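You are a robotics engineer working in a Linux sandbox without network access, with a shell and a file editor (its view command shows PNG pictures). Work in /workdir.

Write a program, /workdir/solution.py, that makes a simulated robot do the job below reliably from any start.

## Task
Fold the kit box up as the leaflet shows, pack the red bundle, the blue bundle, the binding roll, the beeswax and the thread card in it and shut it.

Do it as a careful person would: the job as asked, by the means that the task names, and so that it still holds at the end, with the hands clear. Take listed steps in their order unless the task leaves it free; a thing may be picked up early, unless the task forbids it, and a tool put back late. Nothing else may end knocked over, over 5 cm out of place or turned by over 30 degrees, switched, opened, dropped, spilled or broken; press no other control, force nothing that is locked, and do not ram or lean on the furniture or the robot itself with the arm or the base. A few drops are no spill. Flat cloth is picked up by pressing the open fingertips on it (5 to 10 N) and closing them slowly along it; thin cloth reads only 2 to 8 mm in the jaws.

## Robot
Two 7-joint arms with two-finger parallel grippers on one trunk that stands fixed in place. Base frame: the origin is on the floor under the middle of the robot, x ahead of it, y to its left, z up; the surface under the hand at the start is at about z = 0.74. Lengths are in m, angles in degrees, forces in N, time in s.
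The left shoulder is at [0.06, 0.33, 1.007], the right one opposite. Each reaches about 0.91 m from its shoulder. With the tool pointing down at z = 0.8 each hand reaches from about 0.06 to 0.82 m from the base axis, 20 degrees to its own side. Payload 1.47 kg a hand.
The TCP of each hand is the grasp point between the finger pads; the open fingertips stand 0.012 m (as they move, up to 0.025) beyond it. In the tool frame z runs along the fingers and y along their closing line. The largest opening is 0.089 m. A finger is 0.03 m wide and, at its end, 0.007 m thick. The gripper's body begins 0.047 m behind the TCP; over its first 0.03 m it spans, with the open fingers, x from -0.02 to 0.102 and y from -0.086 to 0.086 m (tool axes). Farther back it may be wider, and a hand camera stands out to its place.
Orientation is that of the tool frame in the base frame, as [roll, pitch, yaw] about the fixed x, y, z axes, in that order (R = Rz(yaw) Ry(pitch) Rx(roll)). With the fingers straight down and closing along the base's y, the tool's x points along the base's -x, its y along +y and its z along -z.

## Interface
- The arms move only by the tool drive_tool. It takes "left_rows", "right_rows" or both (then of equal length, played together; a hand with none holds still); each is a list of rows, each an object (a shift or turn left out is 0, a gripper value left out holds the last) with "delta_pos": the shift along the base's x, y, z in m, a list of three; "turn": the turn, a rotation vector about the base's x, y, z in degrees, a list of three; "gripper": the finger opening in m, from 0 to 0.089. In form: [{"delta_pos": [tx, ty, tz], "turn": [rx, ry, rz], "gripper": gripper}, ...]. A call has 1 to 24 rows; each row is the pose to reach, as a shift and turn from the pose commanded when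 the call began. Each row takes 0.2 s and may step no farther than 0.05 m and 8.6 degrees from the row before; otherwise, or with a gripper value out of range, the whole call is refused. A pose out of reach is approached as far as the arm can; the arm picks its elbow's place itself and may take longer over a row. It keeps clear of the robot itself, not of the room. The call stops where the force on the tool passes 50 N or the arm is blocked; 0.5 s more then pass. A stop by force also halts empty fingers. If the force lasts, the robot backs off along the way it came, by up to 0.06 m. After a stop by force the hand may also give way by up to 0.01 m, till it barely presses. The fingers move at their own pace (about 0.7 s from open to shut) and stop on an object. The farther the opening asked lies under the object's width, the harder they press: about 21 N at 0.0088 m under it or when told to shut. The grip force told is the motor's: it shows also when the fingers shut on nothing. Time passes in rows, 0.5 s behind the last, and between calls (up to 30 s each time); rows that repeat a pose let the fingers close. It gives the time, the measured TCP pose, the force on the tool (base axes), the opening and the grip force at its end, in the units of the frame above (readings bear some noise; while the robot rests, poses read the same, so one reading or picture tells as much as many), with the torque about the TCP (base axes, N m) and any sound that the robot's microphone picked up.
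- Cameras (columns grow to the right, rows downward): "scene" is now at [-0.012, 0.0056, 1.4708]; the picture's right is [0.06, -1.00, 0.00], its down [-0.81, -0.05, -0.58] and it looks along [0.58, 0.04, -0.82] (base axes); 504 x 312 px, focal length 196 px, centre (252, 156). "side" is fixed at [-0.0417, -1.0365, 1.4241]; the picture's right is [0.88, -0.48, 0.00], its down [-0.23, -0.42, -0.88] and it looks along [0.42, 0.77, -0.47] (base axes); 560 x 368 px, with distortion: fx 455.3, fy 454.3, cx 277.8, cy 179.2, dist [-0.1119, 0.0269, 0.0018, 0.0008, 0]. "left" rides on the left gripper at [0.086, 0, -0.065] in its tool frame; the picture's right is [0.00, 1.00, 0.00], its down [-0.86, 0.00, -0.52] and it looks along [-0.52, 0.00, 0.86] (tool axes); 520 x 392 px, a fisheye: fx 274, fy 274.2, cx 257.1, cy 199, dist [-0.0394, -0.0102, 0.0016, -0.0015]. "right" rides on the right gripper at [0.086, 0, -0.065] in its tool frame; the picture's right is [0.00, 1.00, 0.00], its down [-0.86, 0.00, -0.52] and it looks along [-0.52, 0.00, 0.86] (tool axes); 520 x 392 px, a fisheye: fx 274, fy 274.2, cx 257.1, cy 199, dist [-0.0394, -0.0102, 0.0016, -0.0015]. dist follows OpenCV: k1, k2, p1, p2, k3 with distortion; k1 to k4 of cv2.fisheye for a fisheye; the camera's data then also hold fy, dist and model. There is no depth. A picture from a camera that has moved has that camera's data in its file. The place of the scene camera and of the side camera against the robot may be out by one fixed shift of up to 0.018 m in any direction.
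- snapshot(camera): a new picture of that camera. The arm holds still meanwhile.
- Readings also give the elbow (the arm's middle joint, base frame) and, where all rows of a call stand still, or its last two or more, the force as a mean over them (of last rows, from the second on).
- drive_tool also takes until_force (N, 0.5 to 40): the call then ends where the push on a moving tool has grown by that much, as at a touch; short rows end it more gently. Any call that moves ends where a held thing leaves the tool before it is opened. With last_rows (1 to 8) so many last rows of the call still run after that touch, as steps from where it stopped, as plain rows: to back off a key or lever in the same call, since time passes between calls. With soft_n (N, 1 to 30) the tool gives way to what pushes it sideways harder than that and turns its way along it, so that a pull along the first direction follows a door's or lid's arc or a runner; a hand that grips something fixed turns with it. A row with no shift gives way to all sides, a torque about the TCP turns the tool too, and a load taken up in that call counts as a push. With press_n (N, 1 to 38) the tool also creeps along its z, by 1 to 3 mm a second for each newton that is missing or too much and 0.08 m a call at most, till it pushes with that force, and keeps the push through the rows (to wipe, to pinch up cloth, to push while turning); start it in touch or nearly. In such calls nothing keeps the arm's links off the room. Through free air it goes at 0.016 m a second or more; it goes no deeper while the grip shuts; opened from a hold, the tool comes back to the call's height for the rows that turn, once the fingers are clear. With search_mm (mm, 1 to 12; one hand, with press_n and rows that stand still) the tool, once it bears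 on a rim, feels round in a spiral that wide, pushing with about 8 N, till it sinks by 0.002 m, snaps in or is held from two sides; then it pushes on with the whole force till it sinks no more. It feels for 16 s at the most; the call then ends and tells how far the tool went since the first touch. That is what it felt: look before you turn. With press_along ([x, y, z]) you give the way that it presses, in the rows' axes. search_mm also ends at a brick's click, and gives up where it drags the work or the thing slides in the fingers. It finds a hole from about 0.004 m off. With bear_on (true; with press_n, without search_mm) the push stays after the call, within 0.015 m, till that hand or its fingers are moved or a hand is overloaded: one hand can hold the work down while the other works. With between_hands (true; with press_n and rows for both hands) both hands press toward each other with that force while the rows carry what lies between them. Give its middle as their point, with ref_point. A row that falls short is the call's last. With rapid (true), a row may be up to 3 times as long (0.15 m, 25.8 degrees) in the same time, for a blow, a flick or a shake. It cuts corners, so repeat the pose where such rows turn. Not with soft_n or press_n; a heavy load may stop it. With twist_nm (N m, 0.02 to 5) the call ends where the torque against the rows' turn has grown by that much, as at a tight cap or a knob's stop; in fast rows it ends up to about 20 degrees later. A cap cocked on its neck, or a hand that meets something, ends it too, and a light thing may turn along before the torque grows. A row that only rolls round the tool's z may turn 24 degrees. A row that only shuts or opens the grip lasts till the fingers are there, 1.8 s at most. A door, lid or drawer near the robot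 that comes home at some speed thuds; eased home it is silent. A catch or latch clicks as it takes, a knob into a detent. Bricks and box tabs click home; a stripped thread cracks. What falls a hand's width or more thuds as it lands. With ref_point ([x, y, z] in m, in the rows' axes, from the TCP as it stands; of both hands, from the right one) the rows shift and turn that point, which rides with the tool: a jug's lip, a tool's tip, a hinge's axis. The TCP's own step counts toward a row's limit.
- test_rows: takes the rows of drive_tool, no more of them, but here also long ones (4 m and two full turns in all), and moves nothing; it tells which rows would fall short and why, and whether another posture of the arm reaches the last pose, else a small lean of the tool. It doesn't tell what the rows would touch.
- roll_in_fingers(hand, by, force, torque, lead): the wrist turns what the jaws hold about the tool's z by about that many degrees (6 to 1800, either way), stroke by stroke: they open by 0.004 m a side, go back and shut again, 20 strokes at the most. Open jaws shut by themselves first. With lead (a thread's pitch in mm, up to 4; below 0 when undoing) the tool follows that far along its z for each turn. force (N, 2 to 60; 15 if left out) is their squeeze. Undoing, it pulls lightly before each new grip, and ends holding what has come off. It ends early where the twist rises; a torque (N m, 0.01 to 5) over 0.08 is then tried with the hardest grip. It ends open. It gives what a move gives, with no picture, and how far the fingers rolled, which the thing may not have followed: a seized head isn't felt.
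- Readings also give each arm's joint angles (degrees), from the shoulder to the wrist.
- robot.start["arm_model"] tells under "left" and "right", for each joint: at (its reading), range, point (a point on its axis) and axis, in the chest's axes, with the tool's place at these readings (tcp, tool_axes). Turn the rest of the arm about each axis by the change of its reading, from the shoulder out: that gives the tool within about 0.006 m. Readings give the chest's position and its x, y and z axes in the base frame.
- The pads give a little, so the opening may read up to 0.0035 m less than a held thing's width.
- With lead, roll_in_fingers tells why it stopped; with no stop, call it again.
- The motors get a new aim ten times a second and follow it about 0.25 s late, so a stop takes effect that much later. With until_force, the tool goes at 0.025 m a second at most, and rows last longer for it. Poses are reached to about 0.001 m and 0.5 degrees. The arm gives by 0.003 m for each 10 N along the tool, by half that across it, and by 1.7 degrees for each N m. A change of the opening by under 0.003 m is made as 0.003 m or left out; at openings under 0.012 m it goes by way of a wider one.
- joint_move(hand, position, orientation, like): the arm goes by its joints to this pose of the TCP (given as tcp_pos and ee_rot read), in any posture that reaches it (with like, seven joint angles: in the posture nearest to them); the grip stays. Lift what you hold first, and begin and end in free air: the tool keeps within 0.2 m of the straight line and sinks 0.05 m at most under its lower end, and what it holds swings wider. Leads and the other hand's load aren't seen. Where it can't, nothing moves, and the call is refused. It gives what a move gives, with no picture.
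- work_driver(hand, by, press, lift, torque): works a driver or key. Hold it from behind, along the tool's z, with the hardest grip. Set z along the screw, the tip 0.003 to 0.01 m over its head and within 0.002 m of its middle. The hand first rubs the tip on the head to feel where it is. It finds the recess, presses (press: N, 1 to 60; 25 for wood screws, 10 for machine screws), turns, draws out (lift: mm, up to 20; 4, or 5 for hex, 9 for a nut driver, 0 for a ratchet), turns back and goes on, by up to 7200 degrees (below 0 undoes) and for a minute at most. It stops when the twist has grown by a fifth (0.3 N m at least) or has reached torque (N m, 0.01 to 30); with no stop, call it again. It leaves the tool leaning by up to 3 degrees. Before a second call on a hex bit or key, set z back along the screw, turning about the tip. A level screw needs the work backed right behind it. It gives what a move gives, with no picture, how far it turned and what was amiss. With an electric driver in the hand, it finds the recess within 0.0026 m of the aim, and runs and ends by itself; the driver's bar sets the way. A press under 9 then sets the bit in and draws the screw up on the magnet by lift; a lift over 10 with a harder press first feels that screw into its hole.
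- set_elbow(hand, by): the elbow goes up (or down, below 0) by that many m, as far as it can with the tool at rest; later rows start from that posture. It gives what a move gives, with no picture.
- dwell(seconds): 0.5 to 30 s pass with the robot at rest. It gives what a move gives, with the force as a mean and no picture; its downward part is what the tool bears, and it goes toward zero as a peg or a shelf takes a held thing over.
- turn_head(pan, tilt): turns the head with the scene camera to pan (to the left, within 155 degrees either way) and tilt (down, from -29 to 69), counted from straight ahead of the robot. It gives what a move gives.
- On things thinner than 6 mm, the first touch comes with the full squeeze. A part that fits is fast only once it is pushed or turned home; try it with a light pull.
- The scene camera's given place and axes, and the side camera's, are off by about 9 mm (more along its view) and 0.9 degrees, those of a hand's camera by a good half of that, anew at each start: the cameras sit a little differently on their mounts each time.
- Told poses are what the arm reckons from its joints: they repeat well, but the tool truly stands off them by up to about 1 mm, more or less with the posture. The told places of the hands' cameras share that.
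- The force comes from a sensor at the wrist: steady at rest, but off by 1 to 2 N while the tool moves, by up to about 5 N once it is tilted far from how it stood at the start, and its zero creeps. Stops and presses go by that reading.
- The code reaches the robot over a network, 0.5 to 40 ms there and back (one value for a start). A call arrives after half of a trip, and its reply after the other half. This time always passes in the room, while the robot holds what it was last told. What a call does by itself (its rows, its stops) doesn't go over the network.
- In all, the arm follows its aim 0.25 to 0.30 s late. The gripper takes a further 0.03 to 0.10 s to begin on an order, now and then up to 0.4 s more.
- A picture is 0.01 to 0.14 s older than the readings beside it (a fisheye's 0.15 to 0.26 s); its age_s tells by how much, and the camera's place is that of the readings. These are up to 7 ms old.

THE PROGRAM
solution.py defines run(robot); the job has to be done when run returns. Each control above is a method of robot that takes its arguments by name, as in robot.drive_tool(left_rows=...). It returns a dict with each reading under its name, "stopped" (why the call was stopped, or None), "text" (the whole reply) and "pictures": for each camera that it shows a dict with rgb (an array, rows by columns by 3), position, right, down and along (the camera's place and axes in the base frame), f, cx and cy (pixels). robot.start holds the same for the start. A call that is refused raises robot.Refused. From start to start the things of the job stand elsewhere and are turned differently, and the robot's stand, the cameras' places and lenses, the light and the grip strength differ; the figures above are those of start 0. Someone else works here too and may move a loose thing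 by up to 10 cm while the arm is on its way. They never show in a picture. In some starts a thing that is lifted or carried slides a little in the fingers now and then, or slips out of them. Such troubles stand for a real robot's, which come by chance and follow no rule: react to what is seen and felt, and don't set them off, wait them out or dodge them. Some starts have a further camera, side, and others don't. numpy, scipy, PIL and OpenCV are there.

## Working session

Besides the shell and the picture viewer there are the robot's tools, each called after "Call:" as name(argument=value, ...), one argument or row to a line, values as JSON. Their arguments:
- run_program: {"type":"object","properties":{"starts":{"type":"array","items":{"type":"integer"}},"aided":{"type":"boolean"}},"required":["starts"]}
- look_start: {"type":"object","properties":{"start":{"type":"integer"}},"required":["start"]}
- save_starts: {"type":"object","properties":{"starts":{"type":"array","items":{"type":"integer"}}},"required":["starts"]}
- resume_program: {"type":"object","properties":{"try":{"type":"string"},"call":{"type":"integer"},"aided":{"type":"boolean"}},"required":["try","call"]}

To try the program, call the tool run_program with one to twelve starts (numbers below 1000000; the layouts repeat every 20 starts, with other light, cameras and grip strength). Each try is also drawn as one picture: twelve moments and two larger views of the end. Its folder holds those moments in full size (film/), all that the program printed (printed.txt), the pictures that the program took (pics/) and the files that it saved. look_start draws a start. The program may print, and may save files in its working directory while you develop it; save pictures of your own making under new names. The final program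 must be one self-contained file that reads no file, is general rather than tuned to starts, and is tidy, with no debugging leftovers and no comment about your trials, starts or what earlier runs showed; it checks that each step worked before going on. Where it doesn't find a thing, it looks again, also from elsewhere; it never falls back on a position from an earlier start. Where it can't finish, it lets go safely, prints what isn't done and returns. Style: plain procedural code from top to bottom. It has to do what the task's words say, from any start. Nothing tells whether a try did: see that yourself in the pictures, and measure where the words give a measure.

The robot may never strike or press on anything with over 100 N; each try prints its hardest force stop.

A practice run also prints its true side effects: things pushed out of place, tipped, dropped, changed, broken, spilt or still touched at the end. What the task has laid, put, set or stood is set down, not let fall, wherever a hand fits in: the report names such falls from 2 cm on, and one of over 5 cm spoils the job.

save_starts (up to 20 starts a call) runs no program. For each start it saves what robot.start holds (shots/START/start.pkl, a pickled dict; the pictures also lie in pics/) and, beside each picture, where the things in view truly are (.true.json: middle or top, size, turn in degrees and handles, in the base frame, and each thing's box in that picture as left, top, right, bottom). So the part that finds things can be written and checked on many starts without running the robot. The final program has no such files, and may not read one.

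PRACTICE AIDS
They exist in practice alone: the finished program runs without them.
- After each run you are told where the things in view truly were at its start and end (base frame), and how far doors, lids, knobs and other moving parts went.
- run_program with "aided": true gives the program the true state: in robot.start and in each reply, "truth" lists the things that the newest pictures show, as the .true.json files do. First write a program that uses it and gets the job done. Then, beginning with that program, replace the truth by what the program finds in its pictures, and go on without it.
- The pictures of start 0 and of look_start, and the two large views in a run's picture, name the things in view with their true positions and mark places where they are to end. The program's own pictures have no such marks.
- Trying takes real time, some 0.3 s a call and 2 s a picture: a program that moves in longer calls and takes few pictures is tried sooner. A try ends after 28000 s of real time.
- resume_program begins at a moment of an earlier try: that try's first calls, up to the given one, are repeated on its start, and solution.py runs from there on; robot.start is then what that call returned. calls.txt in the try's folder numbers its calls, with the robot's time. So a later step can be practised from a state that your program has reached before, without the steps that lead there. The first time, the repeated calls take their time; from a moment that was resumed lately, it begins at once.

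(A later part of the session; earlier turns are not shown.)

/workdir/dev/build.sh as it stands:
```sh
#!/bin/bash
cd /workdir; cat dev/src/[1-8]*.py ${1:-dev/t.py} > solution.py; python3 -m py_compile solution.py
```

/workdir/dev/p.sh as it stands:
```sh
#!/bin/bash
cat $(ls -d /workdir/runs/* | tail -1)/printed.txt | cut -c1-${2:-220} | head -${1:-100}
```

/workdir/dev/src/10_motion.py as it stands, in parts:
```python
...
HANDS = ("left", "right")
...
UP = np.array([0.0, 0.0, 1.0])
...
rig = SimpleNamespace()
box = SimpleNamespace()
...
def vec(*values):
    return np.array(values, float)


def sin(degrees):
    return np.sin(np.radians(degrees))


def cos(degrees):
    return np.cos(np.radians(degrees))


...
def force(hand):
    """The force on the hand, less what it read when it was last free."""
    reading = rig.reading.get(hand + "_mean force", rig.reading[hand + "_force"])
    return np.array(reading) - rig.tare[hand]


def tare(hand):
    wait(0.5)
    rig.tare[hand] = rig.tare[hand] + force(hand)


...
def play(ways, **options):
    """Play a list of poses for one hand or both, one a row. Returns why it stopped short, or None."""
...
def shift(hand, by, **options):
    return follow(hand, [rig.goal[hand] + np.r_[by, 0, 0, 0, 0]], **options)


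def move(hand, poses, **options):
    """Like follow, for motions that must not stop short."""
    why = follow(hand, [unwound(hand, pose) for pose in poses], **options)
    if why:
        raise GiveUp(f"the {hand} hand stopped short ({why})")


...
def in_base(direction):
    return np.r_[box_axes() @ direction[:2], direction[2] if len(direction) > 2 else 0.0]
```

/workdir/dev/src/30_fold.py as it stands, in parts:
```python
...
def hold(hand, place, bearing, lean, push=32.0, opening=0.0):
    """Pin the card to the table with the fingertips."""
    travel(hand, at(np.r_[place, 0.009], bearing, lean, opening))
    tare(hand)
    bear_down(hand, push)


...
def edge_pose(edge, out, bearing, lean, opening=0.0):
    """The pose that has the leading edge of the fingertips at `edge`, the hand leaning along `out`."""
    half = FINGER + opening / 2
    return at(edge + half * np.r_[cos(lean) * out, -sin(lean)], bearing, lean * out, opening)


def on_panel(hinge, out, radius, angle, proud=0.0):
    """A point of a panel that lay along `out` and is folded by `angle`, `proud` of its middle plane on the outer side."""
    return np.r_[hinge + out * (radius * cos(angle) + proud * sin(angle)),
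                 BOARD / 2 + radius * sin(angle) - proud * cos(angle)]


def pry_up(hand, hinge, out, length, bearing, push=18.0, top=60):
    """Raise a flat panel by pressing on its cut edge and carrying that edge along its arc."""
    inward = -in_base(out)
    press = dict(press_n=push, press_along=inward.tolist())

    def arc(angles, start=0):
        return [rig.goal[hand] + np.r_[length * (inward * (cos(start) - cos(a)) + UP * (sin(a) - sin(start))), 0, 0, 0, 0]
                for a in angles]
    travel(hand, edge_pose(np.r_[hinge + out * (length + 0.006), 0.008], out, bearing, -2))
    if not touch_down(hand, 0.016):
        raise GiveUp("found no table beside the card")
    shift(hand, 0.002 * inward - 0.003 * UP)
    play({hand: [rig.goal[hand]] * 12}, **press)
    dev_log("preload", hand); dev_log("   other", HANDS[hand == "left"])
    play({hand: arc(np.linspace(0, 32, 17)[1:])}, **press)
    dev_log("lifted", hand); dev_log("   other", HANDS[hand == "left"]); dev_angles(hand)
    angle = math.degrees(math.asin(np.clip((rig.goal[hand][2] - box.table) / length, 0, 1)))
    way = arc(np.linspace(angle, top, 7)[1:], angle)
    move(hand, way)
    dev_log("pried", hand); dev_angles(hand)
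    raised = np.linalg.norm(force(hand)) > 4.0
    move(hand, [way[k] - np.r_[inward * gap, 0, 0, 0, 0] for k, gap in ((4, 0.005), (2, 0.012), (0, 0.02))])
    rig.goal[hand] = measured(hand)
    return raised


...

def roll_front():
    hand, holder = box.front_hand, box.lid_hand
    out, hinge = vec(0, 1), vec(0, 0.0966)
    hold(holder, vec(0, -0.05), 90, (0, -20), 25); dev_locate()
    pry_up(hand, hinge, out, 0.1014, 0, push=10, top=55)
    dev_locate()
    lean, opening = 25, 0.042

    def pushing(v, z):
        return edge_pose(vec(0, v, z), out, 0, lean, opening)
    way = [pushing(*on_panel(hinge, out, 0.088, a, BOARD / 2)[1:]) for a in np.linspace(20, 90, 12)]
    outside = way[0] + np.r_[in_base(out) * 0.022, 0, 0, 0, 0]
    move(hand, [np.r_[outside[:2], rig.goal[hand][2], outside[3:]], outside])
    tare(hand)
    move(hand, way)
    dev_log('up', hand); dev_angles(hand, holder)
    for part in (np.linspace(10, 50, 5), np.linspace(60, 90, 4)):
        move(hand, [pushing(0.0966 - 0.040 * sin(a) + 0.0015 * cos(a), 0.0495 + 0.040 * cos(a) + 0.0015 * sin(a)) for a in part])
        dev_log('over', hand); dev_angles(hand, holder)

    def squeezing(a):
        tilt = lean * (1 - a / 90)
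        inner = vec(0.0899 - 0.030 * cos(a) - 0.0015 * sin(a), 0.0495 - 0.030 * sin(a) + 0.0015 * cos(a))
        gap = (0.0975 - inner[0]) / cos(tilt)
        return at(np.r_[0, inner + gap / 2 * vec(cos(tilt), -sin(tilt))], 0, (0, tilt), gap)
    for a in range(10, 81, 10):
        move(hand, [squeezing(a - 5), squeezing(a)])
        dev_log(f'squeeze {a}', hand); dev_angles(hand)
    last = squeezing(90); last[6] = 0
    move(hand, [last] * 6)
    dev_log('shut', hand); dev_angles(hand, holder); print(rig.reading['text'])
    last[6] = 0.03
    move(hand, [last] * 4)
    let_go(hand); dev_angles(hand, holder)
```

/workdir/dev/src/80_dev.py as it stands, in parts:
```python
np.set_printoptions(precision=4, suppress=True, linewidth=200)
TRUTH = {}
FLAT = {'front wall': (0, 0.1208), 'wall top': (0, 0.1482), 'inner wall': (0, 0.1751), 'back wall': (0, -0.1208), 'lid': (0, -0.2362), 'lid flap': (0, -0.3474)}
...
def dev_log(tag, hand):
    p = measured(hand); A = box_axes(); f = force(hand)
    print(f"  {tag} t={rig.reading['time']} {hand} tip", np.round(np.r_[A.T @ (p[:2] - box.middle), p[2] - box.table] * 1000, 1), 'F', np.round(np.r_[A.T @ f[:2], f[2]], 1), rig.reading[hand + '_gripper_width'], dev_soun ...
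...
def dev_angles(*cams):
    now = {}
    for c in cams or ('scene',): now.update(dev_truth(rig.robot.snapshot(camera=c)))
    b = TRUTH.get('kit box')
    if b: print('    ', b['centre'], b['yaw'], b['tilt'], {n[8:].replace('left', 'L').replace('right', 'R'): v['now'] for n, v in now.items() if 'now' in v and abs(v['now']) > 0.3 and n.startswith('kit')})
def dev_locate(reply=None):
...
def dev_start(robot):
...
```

View /workdir/pics/v.png

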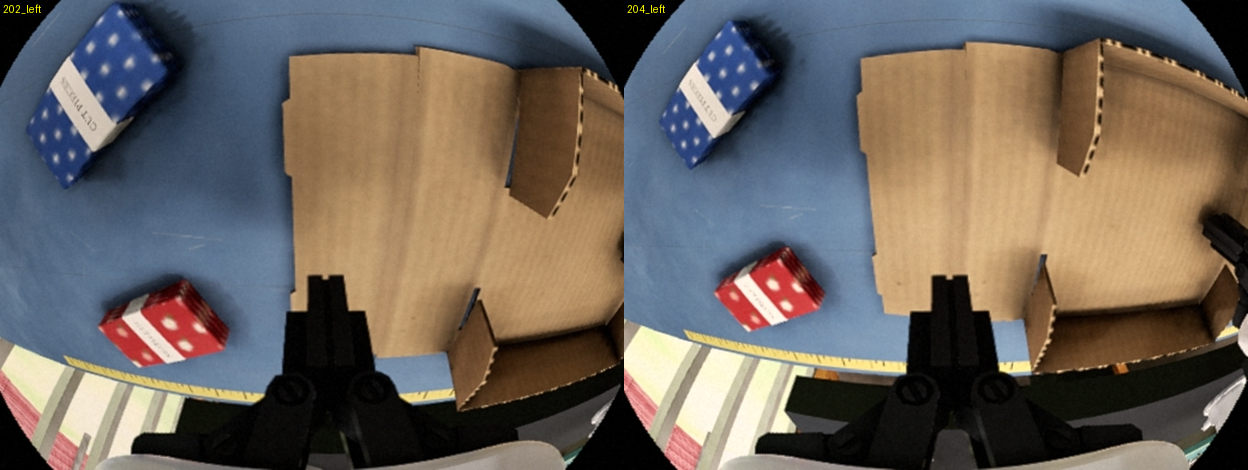

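```bash
cd /workdir && python3 - <<'EOF'
p='/workdir/dev/src/30_fold.py'
s=open(p).read()
s=s.replace('''    shift(hand, 0.002 * inward - 0.003 * UP)
    play({hand: [rig.goal[hand]] * 12}, **press)
    dev_log("preload", hand); dev_log("   other", HANDS[hand == "left"])
''','''    shift(hand, 0.002 * inward - 0.002 * UP)
    for _ in range(6):
        felt = force(hand)
        dev_log("preload", hand)
        if -felt @ inward > 0.88 * push and 0.5 < felt[2] < 6.0:
            break
        nudge = inward * np.clip((push + felt @ inward) * 0.0003, 0, 0.004) + UP * np.clip((felt[2] - 3.5) * 0.0003, -0.001, 0.0015)
        play({hand: [rig.goal[hand] + np.r_[nudge * min(1, k / 3), 0, 0, 0, 0] for k in range(1, 7)]}, **press)
''')
old=s[s.index('def roll_front'):s.index("    dev_log('up', hand)")]
new='''def roll_front():
    hand, holder = box.front_hand, box.lid_hand
    out, hinge = vec(0, 1), vec(0, 0.0966)
    hold(holder, vec(0, -0.05), 90, (0, -20)); dev_locate()
    pry_up(hand, vec(0, 0.148), out, 0.05, 0, top=65)
    dev_angles(hand)
    dev_locate()
    lean, opening = 25, 0.042

    def pushing(v, z):
        return edge_pose(vec(0, v, z), out, 0, lean, opening)

    def raising(a):
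        bend = np.interp(a, (0, 90), (30, 45))
        reach = np.interp(a, (0, 50), (0.047, 0.040))
        top = on_panel(hinge, out, 0.0513, a)
        return pushing(top[1] + reach * cos(a + bend), top[2] + reach * sin(a + bend) - np.interp(a, (0, 40), (0.006, 0)))
    way = [raising(a) for a in np.linspace(5, 90, 18)]
    outside = way[0] + np.r_[in_base(out) * 0.015, 0, 0, 0, 0]
    move(hand, [np.r_[outside[:2], box.table + 0.04, outside[3:]], outside])
    tare(hand)
    for k in range(0, 18, 3):
        move(hand, way[k:k + 3]); dev_log('raise', hand); dev_angles(hand)
'''
s=s.replace(old,new)
s=s.replace("for part in (np.linspace(10, 50, 5), np.linspace(60, 90, 4)):","for part in (np.linspace(55, 90, 5),):")
open(p,'w').write(s)
p='/workdir/dev/src/80_dev.py'
s=open(p).read()
s=s.replace("and n.startswith('kit')}","and n.startswith('kit') and not any(w in n for w in HIDE)}")
s=s.replace("TRUTH = {}","TRUTH = {}; HIDE = []")
open(p,'w').write(s)
EOF
cat > dev/t.py <<'EOF'
def run(robot):
    dev_start(robot); HIDE.append('back ear')
    F, K = box.front_hand, box.lid_hand
    roll_front()
EOF
dev/build.sh
```

```text
(no output)
```

Call:
resume_program(
  try="019_start9",
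  call=153,
  aided=true,
)

```text
start 9: the program ran to its end; ended at 279 s after 63 calls; force stops 0; side effects: kit box is still touched; picture: runs/021_start9/film.png
truly, at the start (base frame, m): kit box middle [0.427, 0.109, 0.741], turned -178.0 degrees; red bundle middle [0.385, 0.39, 0.749], turned 115.0 degrees; kit box inside top [0.427, 0.107, 0.743], turned -178.0 degrees; blue bundle middle [0.536, 0.391, 0.749], turned -58.0 degrees; binding roll middle [0.49, -0.332, 0.75], turned 164.0 degrees; beeswax middle [0.638, -0.173, 0.749], turned -67.0 degrees; thread card middle [0.71, -0.168, 0.748], turned -169.0 degrees; kit box left lid wing middle [0.541, -0.127, 0.741], turned to 0.0 degrees (shut 90.0, open 0.0); kit box lid flap middle [0.439, -0.238, 0.741], turned to 0.0 degrees (shut 90.0, open 0.0); kit box lid middle [0.436, -0.127, 0.741], turned to 0.0 degrees (shut 90.0, open 0.0); kit box inner wall middle [0.421, 0.284, 0.741], turned to 0.0 degrees (shut 90.0, open 0.0); kit box wall top middle [0.422, 0.257, 0.741], turned to -0.0 degrees (shut 90.0, open 0.0); kit box front wall middle [0.423, 0.229, 0.741], turned to -0.0 degrees (shut 90.0, open 0.0); kit box left front ear middle [0.539, 0.235, 0.741], turned to -0.0 degrees (shut 90.0, open 0.0); kit box right lid wing middle [0.33, -0.134, 0.741], turned to 0.0 degrees (shut 90.0, open 0.0); kit box left back ear middle [0.547, -0.008, 0.741], turned to 0.0 degrees (shut 90.0, open 0.0)
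truly, at the end (base frame, m): kit box middle [0.452, 0.096, 0.741], turned 179.0 degrees; red bundle middle [0.385, 0.39, 0.749], turned 115.0 degrees; kit box inside top [0.452, 0.095, 0.743], turned 179.0 degrees; blue bundle middle [0.536, 0.391, 0.749], turned -58.0 degrees; binding roll middle [0.49, -0.332, 0.75], turned 164.0 degrees; beeswax middle [0.638, -0.173, 0.749], turned -67.0 degrees; thread card middle [0.71, -0.168, 0.748], turned -169.0 degrees; kit box back wall middle [0.45, -0.025, 0.741], turned to 0.0 degrees (shut 90.0, open 0.0); kit box right back ear middle [0.383, 0.004, 0.769], turned to 90.0 degrees (shut 90.0, open 0.0); kit box left back ear middle [0.519, 0.002, 0.769], turned to 88.8 degrees (shut 90.0, open 0.0); kit box right side middle [0.357, 0.097, 0.765], turned to 82.2 degrees (shut 90.0, open 0.0); kit box left side middle [0.547, 0.095, 0.765], turned to 81.2 degrees (shut 90.0, open 0.0); kit box left front ear middle [0.519, 0.19, 0.77], turned to 88.3 degrees (shut 90.0, open 0.0); kit box right front ear middle [0.387, 0.19, 0.769], turned to 90.3 degrees (shut 90.0, open 0.0); kit box front wall middle [0.453, 0.217, 0.741], turned to -0.0 degrees (shut 90.0, open 0.0); kit box wall top middle [0.453, 0.244, 0.742], turned to 0.6 degrees (shut 90.0, open 0.0)
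truly, parts that move: kit box left lid wing turns from 90 (shut) to 0 (open) degrees: 0 at the start, 0 to 0.1 on the way, 0.1 at the end; kit box lid flap turns from 90 (shut) to 0 (open) degrees: 0 at the start, 0 to 0 on the way, 0 at the end; kit box lid turns from 90 (shut) to 0 (open) degrees: 0 at the start, 0 to 0 on the way, -0 at the end; kit box inner wall turns from 90 (shut) to 0 (open) degrees: 0 at the start, 0 to 66.8 on the way, 30.8 at the end; kit box wall top turns from 90 (shut) to 0 (open) degrees: -0 at the start, -0 to 14.9 on the way, 0.6 at the end; kit box front wall turns from 90 (shut) to 0 (open) degrees: -0 at the start, -0 to -0 on the way, -0 at the end; kit box left front ear turns from 90 (shut) to 0 (open) degrees: -0 at the start, -0 to 88.3 on the way, 88.3 at the end; kit box right lid wing turns from 90 (shut) to 0 (open) degrees: 0 at the start, 0 to 0 on the way, 0 at the end
all top': 0.6, 'inner wall': 30.8, 'R side': 82.2}
  squeeze 30 t=268.7 left tip [ 1.  79.7 31. ] F [-0.2  0.1  0.4] 0.036 
     [0.452, 0.096, 0.741] 179.0 0 {'L front ear': 88.3, 'R front ear': 90.3, 'wall top': 0.6, 'inner wall': 30.8, 'R side': 82.2}
  squeeze 40 t=270.2 left tip [ 0.5 81.6 27.7] F [-0.4 -0.   0.4] 0.032 
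     [0.452, 0.096, 0.741] 179.0 0 {'L front ear': 88.3, 'R front ear': 90.3, 'wall top': 0.6, 'inner wall': 30.8, 'R side': 82.2}
  squeeze 50 t=271.1 left tip [ 0.5 83.6 25.2] F [-0.5 -0.1  0.5] 0.0288 
     [0.452, 0.096, 0.741] 179.0 0 {'L front ear': 88.3, 'R front ear': 90.3, 'wall top': 0.6, 'inner wall': 30.8, 'R side': 82.2}
  squeeze 60 t=272.1 left tip [ 1.  85.6 22.8] F [-0.5  0.1  0.7] 0.024 
     [0.452, 0.096, 0.741] 179.0 0 {'L front ear': 88.3, 'R front ear': 90.3, 'wall top': 0.6, 'inner wall': 30.8, 'R side': 82.2}
  squeeze 70 t=273.0 left tip [ 1.1 87.8 21. ] F [-0.7 -0.1  0.7] 0.0208 
     [0.452, 0.096, 0.741] 179.0 0 {'L front ear': 88.3, 'R front ear': 90.3, 'wall top': 0.6, 'inner wall': 30.8, 'R side': 82.2}
  squeeze 80 t=273.9 left tip [ 0.  90.7 20.4] F [-0.7 -0.   0.9] 0.014 
     [0.452, 0.096, 0.741] 179.0 0 {'R front ear': 90.3, 'L front ear': 88.3, 'wall top': 0.6, 'inner wall': 30.8, 'R side': 82.2}
  shut t=275.7 left tip [ 0.8 93.2 20.1] F [-0.8 -0.   0.9] 0.0 
     [0.452, 0.096, 0.741] 179.0 0 {'L front ear': 88.3, 'R front ear': 90.3, 'wall top': 0.6, 'inner wall': 30.8, 'R side': 82.2}
time: 275.7
left_tcp_pos: [0.4531, 0.1892, 0.7848]
left_ee_rot: [180.0, -0.2, -0.9]
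left_force: [-0.2, 0.1, 0.1]
left_mean force: [-0.31, 0.14, 0.03]
left_torque: [-0.01, -0.04, 0.0]
left_gripper_width: 0.0
left_grip_force: 22.7
left_joint angles: [24.8, 9.7, -5.0, 139.9, 1.7, 30.3, 17.5]
left_elbow: [0.1542, 0.2919, 1.2868]
right_tcp_pos: [0.4505, 0.0378, 0.7703]
right_ee_rot: [178.6, -20.3, 89.3]
right_force: [-2.1, -2.9, 32.1]
right_mean force: [-2.13, -3.07, 32.34]
right_still pressing with: 32
right_torque: [-0.32, 0.12, 0.01]
right_gripper_width: 0.0
right_grip_force: 22.1
right_joint angles: [4.3, 30.2, 35.1, 126.5, -3.7, 15.1, -52.0]
right_elbow: [0.242, -0.2861, 1.2381]
left joints allow a turn about the tool's z of: [200.0, -200.0]
chest position: [-0.0006, -0.0001, 1.007]
chest axes: [[1.0, 0.0, 0.0005], [0.0, 1.0, 0.0001], [-0.0005, -0.0001, 1.0]]
head pan, tilt: [6.0, 54.2]
     [0.452, 0.096, 0.741] 179.0 0 {'R side': 82.2, 'L side': 81.2, 'L front ear': 88.3, 'R front ear': 90.3, 'wall top': 0.6}
```

```bash
cd /workdir && dev/p.sh 36
```

```text
  preload t=245.6 left tip [  0.2 209.9  -0.3] F [-1.1  1.7  4.5] 0.0 
  preload t=247.3 left tip [  0.5 201.8  -0.1] F [-0.8 16.3  6. ] 0.0 
  lifted t=251.0 left tip [ -0.1 192.8  25.5] F [-0.6 15.9  5.3] 0.0 
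     other t=251.0 right tip [  0.4 -51.3   7.1] F [-3.4 -5.  33. ] 0.0 
     [0.451, 0.096, 0.741] 179.0 0 {'inner wall': 17.2, 'wall top': 14.9, 'R side': 82.2, 'L side': 81.2, 'L front ear': 88.3}
  pried t=252.8 left tip [  0.1 164.3  46.5] F [-1.7  4.9  6.3] 0.0 
     [0.451, 0.096, 0.741] 179.0 0 {'inner wall': 66.8, 'wall top': 11.4, 'L front ear': 88.3, 'R front ear': 90.3, 'R side': 82.2}
     [0.451, 0.096, 0.741] 179.0 0 {'inner wall': 30.8, 'wall top': 0.6, 'R side': 82.2, 'L side': 81.2, 'L front ear': 88.3}
  raise t=257.8 left tip [  0.  201.3  32.2] F [-0.1  0.2 -0.1] 0.042 
     [0.451, 0.096, 0.741] 179.0 0 {'inner wall': 30.8, 'wall top': 0.6, 'R side': 82.2, 'L side': 81.2, 'L front ear': 88.3}
  raise t=258.9 left tip [ -0.3 183.5  53.1] F [ 0.   0.1 -0.1] 0.042 
     [0.451, 0.096, 0.741] 179.0 0 {'inner wall': 30.8, 'wall top': 0.6, 'R side': 82.2, 'L side': 81.2, 'L front ear': 88.3}
  raise t=260.2 left tip [  0.5 163.6  66.7] F [ 0.2  0.1 -0.1] 0.042 
     [0.451, 0.096, 0.741] 179.0 0 {'inner wall': 30.8, 'wall top': 0.6, 'R side': 82.2, 'L side': 81.2, 'L front ear': 88.3}
  raise t=261.3 left tip [  0.3 140.4  73.6] F [0.  0.2 0.1] 0.042 
     [0.451, 0.096, 0.741] 179.0 0 {'inner wall': 30.8, 'wall top': 0.6, 'L front ear': 88.3, 'R front ear': 90.3, 'R side': 82.2}
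  raise t=262.6 left tip [  0.6 116.4  74.7] F [ 0.1  0.1 -0.2] 0.042 
     [0.451, 0.096, 0.741] 179.0 0 {'inner wall': 30.8, 'wall top': 0.6, 'L front ear': 88.3, 'R front ear': 90.3, 'R side': 82.2}
  raise t=263.8 left tip [ 1.2 93.5 69.5] F [ 0.1  0.2 -0.1] 0.042 
     [0.452, 0.096, 0.741] 179.0 0 {'L front ear': 88.3, 'R front ear': 90.3, 'wall top': 0.6, 'inner wall': 30.8, 'R side': 82.2}
  up t=263.8 left tip [ 1.2 93.5 69.5] F [ 0.1  0.2 -0.1] 0.042 
     [0.452, 0.096, 0.741] 179.0 0 {'L front ear': 88.3, 'R front ear': 90.3, 'wall top': 0.6, 'inner wall': 30.8, 'R side': 82.2}
  over t=265.3 left tip [ 0.7 81.4 39.4] F [-0.1  0.4 -0.1] 0.042 
     [0.452, 0.096, 0.741] 179.0 0 {'L front ear': 88.3, 'R front ear': 90.3, 'wall top': 0.6, 'inner wall': 30.8, 'R side': 82.2}
  squeeze 10 t=266.3 left tip [ 0.1 78.6 38.6] F [0.  0.2 0. ] 0.042 
     [0.452, 0.096, 0.741] 179.0 0 {'R front ear': 90.3, 'L front ear': 88.3, 'wall top': 0.6, 'inner wall': 30.8, 'R side': 82.2}
  squeeze 20 t=267.2 left tip [ 0.6 79.  34.4] F [-0.2  0.1  0.2] 0.0388 
     [0.452, 0.096, 0.741] 179.0 0 {'L front ear': 88.3, 'R front ear': 90.3, 'wall top': 0.6, 'inner wall': 30.8, 'R side': 82.2}
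  squeeze 30 t=268.7 left tip [ 1.  79.7 31. ] F [-0.2  0.1  0.4] 0.036 
     [0.452, 0.096, 0.741] 179.0 0 {'L front ear': 88.3, 'R front ear': 90.3, 'wall top': 0.6, 'inner wall': 30.8, 'R side': 82.2}
  squeeze 40 t=270.2 left tip [ 0.5 81.6 27.7] F [-0.4 -0.   0.4] 0.032 
     [0.452, 0.096, 0.741] 179.0 0 {'L front ear': 88.3, 'R front ear': 90.3, 'wall top': 0.6, 'inner wall': 30.8, 'R side': 82.2}
  squeeze 50 t=271.1 left tip [ 0.5 83.6 25.2] F [-0.5 -0.1  0.5] 0.0288 
     [0.452, 0.096, 0.741] 179.0 0 {'L front ear': 88.3, 'R front ear': 90.3, 'wall top': 0.6, 'inner wall': 30.8, 'R side': 82.2}
  squeeze 60 t=272.1 left tip [ 1.  85.6 22.8] F [-0.5  0.1  0.7] 0.024 
     [0.452, 0.096, 0.741] 179.0 0 {'L front ear': 88.3, 'R front ear': 90.3, 'wall top': 0.6, 'inner wall': 30.8, 'R side': 82.2}
```

```bash
cd /workdir && grep -n " s " runs/021_start9/calls.txt | sed -n 160,176p | tr '\n' ';'; python3 - <<'EOF'
p='/workdir/dev/src/30_fold.py'
s=open(p).read()
old=s[s.index('    def raising(a):'):s.index("    outside = way[0] + np.r_[in_base(out) * 0.015")]
new='''    def raising(a):
        bend, reach, drop = (np.interp(a, (0, 15, 40), values) for values in ((31, 50, 52), (0.0467, 0.043, 0.037), (0.011, 0.007, 0)))
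        top = on_panel(hinge, out, 0.0547, a)
        return pushing(top[1] + reach * cos(a + bend), top[2] + reach * sin(a + bend) - drop)
    way = [raising(a) for a in (0, 2, 4, 7, 10, 15, *np.linspace(20, 90, 12))]
'''
s=s.replace(old,new)
s=s.replace('''    dev_angles(hand)
    dev_locate()
    lean, opening = 25, 0.042
''','''    dev_angles(hand)


def roll_front2():
    hand, holder = box.front_hand, box.lid_hand
    out, hinge = vec(0, 1), vec(0, 0.0966)
    dev_locate()
    lean, opening = 25, 0.042
''')
s=s.replace("; print(rig.reading['text'])","")
open(p,'w').write(s)
EOF
cat > dev/t.py <<'EOF'
def run(robot):
    dev_start(robot); HIDE.append('back ear')
    F, K = box.front_hand, box.lid_hand
    roll_front2()
EOF
dev/build.sh
```

```text
160:160 238.5 s drive_tool;161:161 238.5 s snapshot;162:162 241.5 s drive_tool;163:163 242.6 s drive_tool;164:164 243.6 s dwell;165:165 244.8 s drive_tool;166:166 245.6 s drive_tool;167:167 247.3 s drive_tool;168:168 251.0 s drive_tool;169:169 251.0 s snapshot;170:170 252.8 s drive_tool;171:171 252.8 s snapshot;172:172 253.9 s drive_tool;173:173 253.9 s snapshot;174:174 253.9 s snapshot;175:175 255.6 s drive_tool;176:176 256.6 s dwell;
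```

Call:
resume_program(
  try="021_start9",
  call=172,
  aided=true,
)

```text
start 9: the program crashed; ended at 256 s after 3 calls; force stops 1, the hardest at 50 N; side effects: kit box is still touched; picture: runs/022_start9/film.png
truly, at the start (base frame, m): kit box middle [0.427, 0.109, 0.741], turned -178.0 degrees; red bundle middle [0.385, 0.39, 0.749], turned 115.0 degrees; kit box inside top [0.427, 0.107, 0.743], turned -178.0 degrees; blue bundle middle [0.536, 0.391, 0.749], turned -58.0 degrees; binding roll middle [0.49, -0.332, 0.75], turned 164.0 degrees; beeswax middle [0.638, -0.173, 0.749], turned -67.0 degrees; thread card middle [0.71, -0.168, 0.748], turned -169.0 degrees; kit box left lid wing middle [0.541, -0.127, 0.741], turned to 0.0 degrees (shut 90.0, open 0.0); kit box lid flap middle [0.439, -0.238, 0.741], turned to 0.0 degrees (shut 90.0, open 0.0); kit box lid middle [0.436, -0.127, 0.741], turned to 0.0 degrees (shut 90.0, open 0.0); kit box inner wall middle [0.421, 0.284, 0.741], turned to 0.0 degrees (shut 90.0, open 0.0); kit box wall top middle [0.422, 0.257, 0.741], turned to -0.0 degrees (shut 90.0, open 0.0); kit box front wall middle [0.423, 0.229, 0.741], turned to -0.0 degrees (shut 90.0, open 0.0); kit box left front ear middle [0.539, 0.235, 0.741], turned to -0.0 degrees (shut 90.0, open 0.0); kit box right lid wing middle [0.33, -0.134, 0.741], turned to 0.0 degrees (shut 90.0, open 0.0); kit box left back ear middle [0.547, -0.008, 0.741], turned to 0.0 degrees (shut 90.0, open 0.0)
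truly, at the end (base frame, m): kit box middle [0.451, 0.095, 0.742], turned 179.0 degrees; red bundle middle [0.385, 0.39, 0.749], turned 115.0 degrees; kit box inside top [0.451, 0.094, 0.743], turned 179.0 degrees; blue bundle middle [0.536, 0.391, 0.749], turned -58.0 degrees; binding roll middle [0.49, -0.332, 0.75], turned 164.0 degrees; beeswax middle [0.638, -0.173, 0.749], turned -67.0 degrees; thread card middle [0.71, -0.168, 0.748], turned -169.0 degrees; kit box back wall middle [0.449, -0.025, 0.742], turned to 0.0 degrees (shut 90.0, open 0.0); kit box inner wall middle [0.453, 0.267, 0.754], turned to 30.8 degrees (shut 90.0, open 0.0); kit box right back ear middle [0.382, 0.003, 0.769], turned to 90.0 degrees (shut 90.0, open 0.0); kit box left back ear middle [0.518, 0.001, 0.769], turned to 88.8 degrees (shut 90.0, open 0.0); kit box wall top middle [0.453, 0.243, 0.742], turned to 0.6 degrees (shut 90.0, open 0.0); kit box right side middle [0.356, 0.097, 0.765], turned to 82.2 degrees (shut 90.0, open 0.0); kit box left side middle [0.546, 0.094, 0.765], turned to 81.2 degrees (shut 90.0, open 0.0); kit box front wall middle [0.453, 0.216, 0.742], turned to 0.0 degrees (shut 90.0, open 0.0); kit box left front ear middle [0.519, 0.188, 0.77], turned to 88.3 degrees (shut 90.0, open 0.0)
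truly, parts that move: kit box left lid wing turns from 90 (shut) to 0 (open) degrees: 0 at the start, 0 to 0.1 on the way, 0.1 at the end; kit box lid flap turns from 90 (shut) to 0 (open) degrees: 0 at the start, 0 to 0 on the way, 0 at the end; kit box lid turns from 90 (shut) to 0 (open) degrees: 0 at the start, 0 to 0 on the way, -0 at the end; kit box inner wall turns from 90 (shut) to 0 (open) degrees: 0 at the start, 0 to 66.8 on the way, 30.8 at the end; kit box wall top turns from 90 (shut) to 0 (open) degrees: -0 at the start, -0 to 14.9 on the way, 0.6 at the end; kit box front wall turns from 90 (shut) to 0 (open) degrees: -0 at the start, -0 to -0 on the way, 0 at the end; kit box left front ear turns from 90 (shut) to 0 (open) degrees: -0 at the start, -0 to 88.3 on the way, 88.3 at the end; kit box right lid wing turns from 90 (shut) to 0 (open) degrees: 0 at the start, 0 to 0 on the way, 0 at the end
   !! 255.7 stopped in row 5 (left hand): the force on the tool passed its limit at 50 N (the readings are from  []
Traceback (most recent call last):
  File "solution.py", line 441, in run
    roll_front2()
    ~~~~~~~~~~~^^
  File "solution.py", line 371, in roll_front2
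    move(hand, [np.r_[outside[:2], box.table + 0.04, outside[3:]], outside])
    ~~~~^^^^^^^^^^^^^^^^^^^^^^^^^^^^^^^^^^^^^^^^^^^^^^^^^^^^^^^^^^^^^^^^^^^^
  File "solution.py", line 151, in move
    raise GiveUp(f"the {hand} hand stopped short ({why})")
<run_path>.GiveUp: the left hand stopped short (stopped in row 5 (left hand): the force on the tool passed its limit at 50 N (the readings are from after the stop); the commanded pose is now the measured one)
```

```bash
cd /workdir && dev/p.sh 22
```

```text
   !! 255.7 stopped in row 5 (left hand): the force on the tool passed its limit at 50 N (the readings are from  []
Traceback (most recent call last):
  File "solution.py", line 441, in run
    roll_front2()
    ~~~~~~~~~~~^^
  File "solution.py", line 371, in roll_front2
    move(hand, [np.r_[outside[:2], box.table + 0.04, outside[3:]], outside])
    ~~~~^^^^^^^^^^^^^^^^^^^^^^^^^^^^^^^^^^^^^^^^^^^^^^^^^^^^^^^^^^^^^^^^^^^^
  File "solution.py", line 151, in move
    raise GiveUp(f"the {hand} hand stopped short ({why})")
<run_path>.GiveUp: the left hand stopped short (stopped in row 5 (left hand): the force on the tool passed its limit at 50 N (the readings are from after the stop); the commanded pose is now the measured one)
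```

```bash
cd /workdir && python3 - <<'EOF'
p='/workdir/dev/src/30_fold.py'
s=open(p).read()
s=s.replace('''    def pushing(v, z):
        return edge_pose(vec(0, v, z), out, 0, lean, opening)
''','''    def pushing(v, z, gap=opening):
        return edge_pose(vec(0, v, z), out, 0, lean, gap)
''')
s=s.replace("top[2] + reach * sin(a + bend) - drop)","top[2] + reach * sin(a + bend) - drop, np.interp(a, (25, 80), (0, opening)))")
open(p,'w').write(s)
EOF
dev/build.sh
```

```text
(no output)
```

Call:
resume_program(
  try="021_start9",
  call=172,
  aided=true,
)

```text
start 9: the program ran to its end; ended at 281 s after 44 calls; force stops 0; side effects: kit box is still touched; picture: runs/023_start9/film.png
truly, at the start (base frame, m): kit box middle [0.427, 0.109, 0.741], turned -178.0 degrees; red bundle middle [0.385, 0.39, 0.749], turned 115.0 degrees; kit box inside top [0.427, 0.107, 0.743], turned -178.0 degrees; blue bundle middle [0.536, 0.391, 0.749], turned -58.0 degrees; binding roll middle [0.49, -0.332, 0.75], turned 164.0 degrees; beeswax middle [0.638, -0.173, 0.749], turned -67.0 degrees; thread card middle [0.71, -0.168, 0.748], turned -169.0 degrees; kit box left lid wing middle [0.541, -0.127, 0.741], turned to 0.0 degrees (shut 90.0, open 0.0); kit box lid flap middle [0.439, -0.238, 0.741], turned to 0.0 degrees (shut 90.0, open 0.0); kit box lid middle [0.436, -0.127, 0.741], turned to 0.0 degrees (shut 90.0, open 0.0); kit box inner wall middle [0.421, 0.284, 0.741], turned to 0.0 degrees (shut 90.0, open 0.0); kit box wall top middle [0.422, 0.257, 0.741], turned to -0.0 degrees (shut 90.0, open 0.0); kit box front wall middle [0.423, 0.229, 0.741], turned to -0.0 degrees (shut 90.0, open 0.0); kit box left front ear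 middle [0.539, 0.235, 0.741], turned to -0.0 degrees (shut 90.0, open 0.0); kit box right lid wing middle [0.33, -0.134, 0.741], turned to 0.0 degrees (shut 90.0, open 0.0); kit box left back ear middle [0.547, -0.008, 0.741], turned to 0.0 degrees (shut 90.0, open 0.0)
truly, at the end (base frame, m): kit box middle [0.452, 0.096, 0.741], turned 179.0 degrees; red bundle middle [0.385, 0.39, 0.749], turned 115.0 degrees; kit box inside top [0.452, 0.094, 0.743], turned 179.0 degrees; blue bundle middle [0.536, 0.391, 0.749], turned -58.0 degrees; binding roll middle [0.49, -0.332, 0.75], turned 164.0 degrees; beeswax middle [0.638, -0.173, 0.749], turned -67.0 degrees; thread card middle [0.71, -0.168, 0.748], turned -169.0 degrees; kit box back wall middle [0.45, -0.025, 0.741], turned to 0.1 degrees (shut 90.0, open 0.0); kit box right back ear middle [0.385, 0.004, 0.767], turned to 90.0 degrees (shut 90.0, open 0.0); kit box left back ear middle [0.518, 0.002, 0.768], turned to 88.8 degrees (shut 90.0, open 0.0); kit box inner wall middle [0.453, 0.204, 0.798], turned to 71.7 degrees (shut 90.0, open 0.0); kit box wall top middle [0.453, 0.223, 0.783], turned to 24.3 degrees (shut 90.0, open 0.0); kit box right side middle [0.359, 0.097, 0.766], turned to 86.7 degrees (shut 90.0, open 0.0); kit box left side middle [0.546, 0.095, 0.766], turned to 84.4 degrees (shut 90.0, open 0.0); kit box front wall middle [0.453, 0.208, 0.76], turned to 51.6 degrees (shut 90.0, open 0.0); kit box left front ear middle [0.518, 0.189, 0.768], turned to 88.4 degrees (shut 90.0, open 0.0)
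truly, parts that move: kit box left lid wing turns from 90 (shut) to 0 (open) degrees: 0 at the start, 0 to 0 on the way, 0 at the end; kit box lid flap turns from 90 (shut) to 0 (open) degrees: 0 at the start, 0 to 0 on the way, 0 at the end; kit box lid turns from 90 (shut) to 0 (open) degrees: 0 at the start, 0 to 0 on the way, 0 at the end; kit box inner wall turns from 90 (shut) to 0 (open) degrees: 0 at the start, 0 to 123.9 on the way, 71.7 at the end; kit box wall top turns from 90 (shut) to 0 (open) degrees: -0 at the start, -0 to 54.2 on the way, 24.3 at the end; kit box front wall turns from 90 (shut) to 0 (open) degrees: -0 at the start, -0 to 90.7 on the way, 51.6 at the end; kit box left front ear turns from 90 (shut) to 0 (open) degrees: -0 at the start, -0 to 90.8 on the way, 88.4 at the end; kit box right lid wing turns from 90 (shut) to 0 (open) degrees: 0 at the start, 0 to 0 on the way, 0 at the end
0.1, 'wall top': 10.6, 'front wall': 77.9, 'L front ear': 88.3, 'R front ear': 90.3, 'R side': 82.2}
  over t=265.4 left tip [ 0.6 81.3 40.8] F [0.7 0.7 3. ] 0.0424 
     [0.452, 0.096, 0.741] 179.0 0 {'wall top': 12.2, 'inner wall': 93.0, 'front wall': 84.2, 'L front ear': 88.4, 'R front ear': 90.3, 'R side': 82.2}
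  squeeze 10 t=266.4 left tip [ 0.5 78.3 40. ] F [-0.4  2.   4.4] 0.0408 
     [0.452, 0.096, 0.741] 179.0 0 {'wall top': 10.2, 'inner wall': 94.0, 'front wall': 89.2, 'L front ear': 89.5, 'R front ear': 90.3, 'R side': 82.2}
  squeeze 20 t=267.9 left tip [ 0.8 78.6 36.1] F [-0.3  1.4  4.6] 0.0388 
     [0.452, 0.096, 0.741] 179.0 0 {'wall top': 10.2, 'inner wall': 101.5, 'front wall': 90.3, 'L front ear': 90.8, 'R front ear': 90.7, 'R side': 82.2}
  squeeze 30 t=269.3 left tip [ 1.  79.7 33.7] F [-1.1  0.6  6.6] 0.0368 
     [0.452, 0.096, 0.741] 179.0 0 {'wall top': 10.2, 'inner wall': 107.1, 'front wall': 90.3, 'L front ear': 90.4, 'R front ear': 90.6, 'R side': 82.2}
  squeeze 40 t=270.3 left tip [ 0.6 80.2 32.5] F [-2.9  0.8 10.5] 0.0352 
     [0.452, 0.096, 0.741] 179.0 0 {'wall top': 11.5, 'inner wall': 110.2, 'front wall': 90.0, 'L front ear': 90.0, 'R front ear': 90.0, 'R side': 82.5}
  squeeze 50 t=271.2 left tip [ 0.8 81.3 31.2] F [-4.5 -0.2 14. ] 0.0332 
     [0.452, 0.096, 0.741] 179.0 0 {'wall top': 13.4, 'inner wall': 113.2, 'front wall': 89.6, 'L front ear': 89.5, 'R front ear': 89.6, 'R side': 83.1}
  squeeze 60 t=272.2 left tip [ 1.  82.1 29.8] F [-4.7 -1.3 15. ] 0.0308 
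     [0.452, 0.096, 0.741] 179.0 0 {'wall top': 15.7, 'inner wall': 115.9, 'front wall': 89.7, 'L front ear': 89.5, 'R front ear': 89.6, 'R side': 83.7}
  squeeze 70 t=273.7 left tip [ 1.3 84.8 28. ] F [-4.7 -1.2 16. ] 0.026 
     [0.452, 0.096, 0.741] 179.0 0 {'wall top': 23.0, 'inner wall': 118.3, 'front wall': 89.6, 'L front ear': 89.6, 'R front ear': 89.6, 'R side': 84.9}
  squeeze 80 t=275.3 left tip [ 1.4 87.5 25.4] F [-3.9 -0.3 13. ] 0.0204 
     [0.452, 0.096, 0.741] 179.0 0 {'wall top': 31.8, 'inner wall': 121.5, 'front wall': 89.9, 'L front ear': 89.6, 'R front ear': 89.6, 'R side': 86.2}
  shut t=277.6 left tip [ 1.2 92.9 21.2] F [-1.4 -1.5  6.9] 0.0096 
     [0.452, 0.096, 0.741] 179.0 0 {'wall top': 54.2, 'inner wall': 123.9, 'front wall': 90.7, 'L front ear': 90.0, 'R front ear': 90.0, 'R side': 87.4}
     [0.452, 0.096, 0.741] 179.0 0 {'inner wall': 71.7, 'wall top': 24.3, 'R side': 86.7, 'L side': 84.4, 'front wall': 51.6, 'L front ear': 88.4}
```

```bash
cd /workdir && dev/p.sh 22
```

```text
  raise t=257.6 left tip [  0.3 192.2  21.9] F [ 0.6  1.2 -0.1] 0.0 
     [0.451, 0.096, 0.741] 179.0 0 {'inner wall': 32.4, 'wall top': 1.4, 'front wall': 2.0, 'R side': 82.2, 'L side': 81.2, 'L front ear': 88.3}
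  raise t=258.8 left tip [  0.6 173.4  44.7] F [ 0.7  1.4 -0.8] 0.0 
     [0.451, 0.096, 0.741] 179.0 0 {'inner wall': 49.0, 'wall top': 6.8, 'front wall': 9.6, 'R side': 82.2, 'L side': 81.2, 'L front ear': 88.3}
  raise t=260.4 left tip [  0.7 155.7  62.9] F [-0.6  1.9 -0.8] 0.0056 
     [0.451, 0.096, 0.741] 179.0 0 {'inner wall': 53.2, 'wall top': 8.9, 'front wall': 24.6, 'R side': 82.2, 'L side': 81.2, 'L front ear': 88.3}
  raise t=261.6 left tip [  0.2 137.4  73.4] F [-0.3  2.1 -0.1] 0.0208 
     [0.451, 0.096, 0.741] 179.0 0 {'inner wall': 56.1, 'wall top': 9.2, 'front wall': 39.7, 'L front ear': 88.3, 'R front ear': 90.3, 'R side': 82.2}
  raise t=262.7 left tip [  0.2 117.   74.8] F [0.1 2.  1.4] 0.0352 
     [0.451, 0.096, 0.741] 179.0 0 {'inner wall': 60.0, 'wall top': 10.1, 'front wall': 55.1, 'L front ear': 88.3, 'R front ear': 90.3, 'R side': 82.2}
  raise t=263.9 left tip [ 0.5 93.  67.9] F [0.4 1.5 1.8] 0.0424 
     [0.452, 0.096, 0.741] 179.0 0 {'inner wall': 60.4, 'wall top': 10.7, 'front wall': 77.5, 'L front ear': 88.3, 'R front ear': 90.3, 'R side': 82.2}
  up t=263.9 left tip [ 0.5 93.  67.9] F [0.4 1.5 1.8] 0.0424 
     [0.452, 0.096, 0.741] 179.0 0 {'inner wall': 60.1, 'wall top': 10.6, 'front wall': 77.9, 'L front ear': 88.3, 'R front ear': 90.3, 'R side': 82.2}
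  over t=265.4 left tip [ 0.6 81.3 40.8] F [0.7 0.7 3. ] 0.0424 
     [0.452, 0.096, 0.741] 179.0 0 {'wall top': 12.2, 'inner wall': 93.0, 'front wall': 84.2, 'L front ear': 88.4, 'R front ear': 90.3, 'R side': 82.2}
  squeeze 10 t=266.4 left tip [ 0.5 78.3 40. ] F [-0.4  2.   4.4] 0.0408 
     [0.452, 0.096, 0.741] 179.0 0 {'wall top': 10.2, 'inner wall': 94.0, 'front wall': 89.2, 'L front ear': 89.5, 'R front ear': 90.3, 'R side': 82.2}
  squeeze 20 t=267.9 left tip [ 0.8 78.6 36.1] F [-0.3  1.4  4.6] 0.0388 
     [0.452, 0.096, 0.741] 179.0 0 {'wall top': 10.2, 'inner wall': 101.5, 'front wall': 90.3, 'L front ear': 90.8, 'R front ear': 90.7, 'R side': 82.2}
  squeeze 30 t=269.3 left tip [ 1.  79.7 33.7] F [-1.1  0.6  6.6] 0.0368 
     [0.452, 0.096, 0.741] 179.0 0 {'wall top': 10.2, 'inner wall': 107.1, 'front wall': 90.3, 'L front ear': 90.4, 'R front ear': 90.6, 'R side': 82.2}
```

```bash
cd /workdir && tail -9 runs/023_start9/calls.txt | tr '\n' ';'
cat > dev/t.py <<'EOF'
def run(robot):
    dev_start(robot); HIDE.append('back ear')
    F, K = box.front_hand, box.lid_hand
    for k in range(6):
        shift(F, -0.003 * UP); dev_log('down', F); dev_angles(F)
    print(rig.reading['text'])
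    p = rig.goal[F].copy(); p[6] = 0.03
    move(F, [p] * 4); dev_log('open', F); dev_angles(F)
EOF
dev/build.sh
```

```text
208 275.3 s drive_tool;209 275.3 s snapshot;210 277.6 s drive_tool;211 277.6 s snapshot;212 277.6 s snapshot;213 279.1 s drive_tool;214 280.5 s drive_tool;215 280.5 s snapshot;216 280.6 s snapshot;
```

Call:
resume_program(
  try="023_start9",
  call=210,
  aided=true,
)

```text
start 9: the program ran to its end; ended at 285 s after 15 calls; force stops 0; side effects: kit box is still touched; kit box inner is still touched; picture: runs/024_start9/film.png
truly, at the start (base frame, m): kit box middle [0.427, 0.109, 0.741], turned -178.0 degrees; red bundle middle [0.385, 0.39, 0.749], turned 115.0 degrees; kit box inside top [0.427, 0.107, 0.743], turned -178.0 degrees; blue bundle middle [0.536, 0.391, 0.749], turned -58.0 degrees; binding roll middle [0.49, -0.332, 0.75], turned 164.0 degrees; beeswax middle [0.638, -0.173, 0.749], turned -67.0 degrees; thread card middle [0.71, -0.168, 0.748], turned -169.0 degrees; kit box left lid wing middle [0.541, -0.127, 0.741], turned to 0.0 degrees (shut 90.0, open 0.0); kit box lid flap middle [0.439, -0.238, 0.741], turned to 0.0 degrees (shut 90.0, open 0.0); kit box lid middle [0.436, -0.127, 0.741], turned to 0.0 degrees (shut 90.0, open 0.0); kit box inner wall middle [0.421, 0.284, 0.741], turned to 0.0 degrees (shut 90.0, open 0.0); kit box wall top middle [0.422, 0.257, 0.741], turned to -0.0 degrees (shut 90.0, open 0.0); kit box front wall middle [0.423, 0.229, 0.741], turned to -0.0 degrees (shut 90.0, open 0.0); kit box left front ear middle [0.539, 0.235, 0.741], turned to -0.0 degrees (shut 90.0, open 0.0); kit box right lid wing middle [0.33, -0.134, 0.741], turned to 0.0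 degrees (shut 90.0, open 0.0); kit box left back ear middle [0.547, -0.008, 0.741], turned to 0.0 degrees (shut 90.0, open 0.0)
truly, at the end (base frame, m): kit box middle [0.452, 0.096, 0.741], turned 179.0 degrees; red bundle middle [0.385, 0.39, 0.749], turned 115.0 degrees; kit box inside top [0.452, 0.094, 0.743], turned 179.0 degrees; blue bundle middle [0.536, 0.391, 0.749], turned -58.0 degrees; binding roll middle [0.49, -0.332, 0.75], turned 164.0 degrees; beeswax middle [0.638, -0.173, 0.749], turned -67.0 degrees; thread card middle [0.71, -0.168, 0.748], turned -169.0 degrees; kit box front wall middle [0.453, 0.193, 0.766], turned to 89.3 degrees (shut 90.0, open 0.0); kit box inner wall middle [0.453, 0.181, 0.771], turned to 113.5 degrees (shut 90.0, open 0.0); kit box wall top middle [0.453, 0.19, 0.792], turned to 49.8 degrees (shut 90.0, open 0.0); kit box right front ear middle [0.39, 0.19, 0.767], turned to 89.5 degrees (shut 90.0, open 0.0); kit box left front ear middle [0.516, 0.189, 0.767], turned to 89.5 degrees (shut 90.0, open 0.0); kit box back wall middle [0.45, -0.025, 0.741], turned to 0.0 degrees (shut 90.0, open 0.0); kit box right back ear middle [0.385, 0.004, 0.766], turned to 90.0 degrees (shut 90.0, open 0.0); kit box left back ear middle [0.516, 0.001, 0.766], turned to 88.8 degrees (shut 90.0, open 0.0); kit box right side middle [0.359, 0.097, 0.766], turned to 87.8 degrees (shut 90.0, open 0.0)
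truly, parts that move: kit box left lid wing turns from 90 (shut) to 0 (open) degrees: 0 at the start, 0 to 0 on the way, 0 at the end; kit box lid flap turns from 90 (shut) to 0 (open) degrees: 0 at the start, 0 to 0 on the way, 0 at the end; kit box lid turns from 90 (shut) to 0 (open) degrees: 0 at the start, 0 to 0 on the way, 0 at the end; kit box inner wall turns from 90 (shut) to 0 (open) degrees: 0 at the start, 0 to 123.9 on the way, 113.5 at the end; kit box wall top turns from 90 (shut) to 0 (open) degrees: -0 at the start, -0 to 60.4 on the way, 49.8 at the end; kit box front wall turns from 90 (shut) to 0 (open) degrees: -0 at the start, -0 to 90.7 on the way, 89.3 at the end; kit box left front ear turns from 90 (shut) to 0 (open) degrees: -0 at the start, -0 to 90.8 on the way, 89.5 at the end; kit box right lid wing turns from 90 (shut) to 0 (open) degrees: 0 at the start, 0 to 0 on the way, 0 at the end
  down t=278.4 left tip [ 0.5 93.  20.6] F [-1.7  3.2 10. ] 0.0092 
     [0.452, 0.096, 0.741] 179.0 0 {'wall top': 57.5, 'inner wall': 121.8, 'front wall': 90.6, 'L front ear': 90.0, 'R front ear': 90.0, 'R side': 87.6}
  down t=279.1 left tip [ 0.5 93.  20.5] F [-3.9  4.1 15.2] 0.0092 
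     [0.452, 0.096, 0.741] 179.0 0 {'wall top': 58.4, 'inner wall': 120.9, 'front wall': 90.6, 'L front ear': 90.0, 'R front ear': 90.0, 'R side': 87.7}
  down t=279.9 left tip [ 0.4 92.9 20.3] F [-7.1  4.9 22.1] 0.0092 
     [0.452, 0.096, 0.741] 179.0 0 {'wall top': 59.0, 'inner wall': 120.4, 'front wall': 90.5, 'L front ear': 90.0, 'R front ear': 90.0, 'R side': 87.7}
  down t=280.6 left tip [ 0.5 92.9 20.3] F [-10.1   6.3  29.1] 0.0092 
     [0.452, 0.096, 0.741] 179.0 0 {'wall top': 59.5, 'inner wall': 120.0, 'front wall': 90.5, 'L front ear': 90.0, 'R front ear': 90.0, 'R side': 87.8}
  down t=281.4 left tip [ 1.  93.  18.9] F [-11.7   6.9  33.7] 0.0092 
     [0.452, 0.096, 0.741] 179.0 0 {'wall top': 60.0, 'inner wall': 119.5, 'front wall': 90.5, 'L front ear': 90.0, 'R front ear': 90.0, 'R side': 87.8}
  down t=282.1 left tip [ 2.2 92.9 15.5] F [-10.7   7.1  33.6] 0.0092 
     [0.452, 0.096, 0.741] 179.0 0 {'wall top': 60.4, 'inner wall': 119.1, 'front wall': 90.5, 'L front ear': 90.0, 'R front ear': 90.0, 'R side': 87.9}
time: 282.1
left_tcp_pos: [0.4553, 0.1888, 0.7807]
left_ee_rot: [-179.8, -0.3, -0.7]
left_force: [-10.6, 7.2, 33.6]
left_torque: [0.12, 0.13, 0.02]
left_gripper_width: 0.0092
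left_grip_force: 27.9
left_joint angles: [24.8, 10.7, -5.0, 139.5, 1.4, 29.7, 18.0]
left_elbow: [0.1581, 0.2901, 1.2852]
right_tcp_pos: [0.4505, 0.0375, 0.7703]
right_ee_rot: [178.5, -20.3, 89.3]
right_force: [-1.2, -2.7, 31.4]
right_still pressing with: 32
right_torque: [-0.31, 0.13, 0.03]
right_gripper_width: 0.0
right_grip_force: 22.1
right_joint angles: [4.3, 30.3, 35.0, 126.5, -3.7, 15.0, -52.0]
right_elbow: [0.2421, -0.286, 1.2379]
left joints allow a turn about the tool's z of: [240.0, -200.0]
chest position: [-0.0011, 0.0, 1.0069]
chest axes: [[1.0, 0.0, 0.0012], [0.0, 1.0, 0.0002], [-0.0012, -0.0002, 1.0]]
head pan, tilt: [6.0, 54.2]
  open t=284.5 left tip [-1.8 92.   2.4] F [-2.3 -0.4  6.2] 0.0304 
     [0.452, 0.096, 0.741] 179.0 0 {'front wall': 89.3, 'inner wall': 113.5, 'wall top': 49.8, 'R front ear': 89.5, 'L front ear': 89.5, 'R side': 87.8}
```

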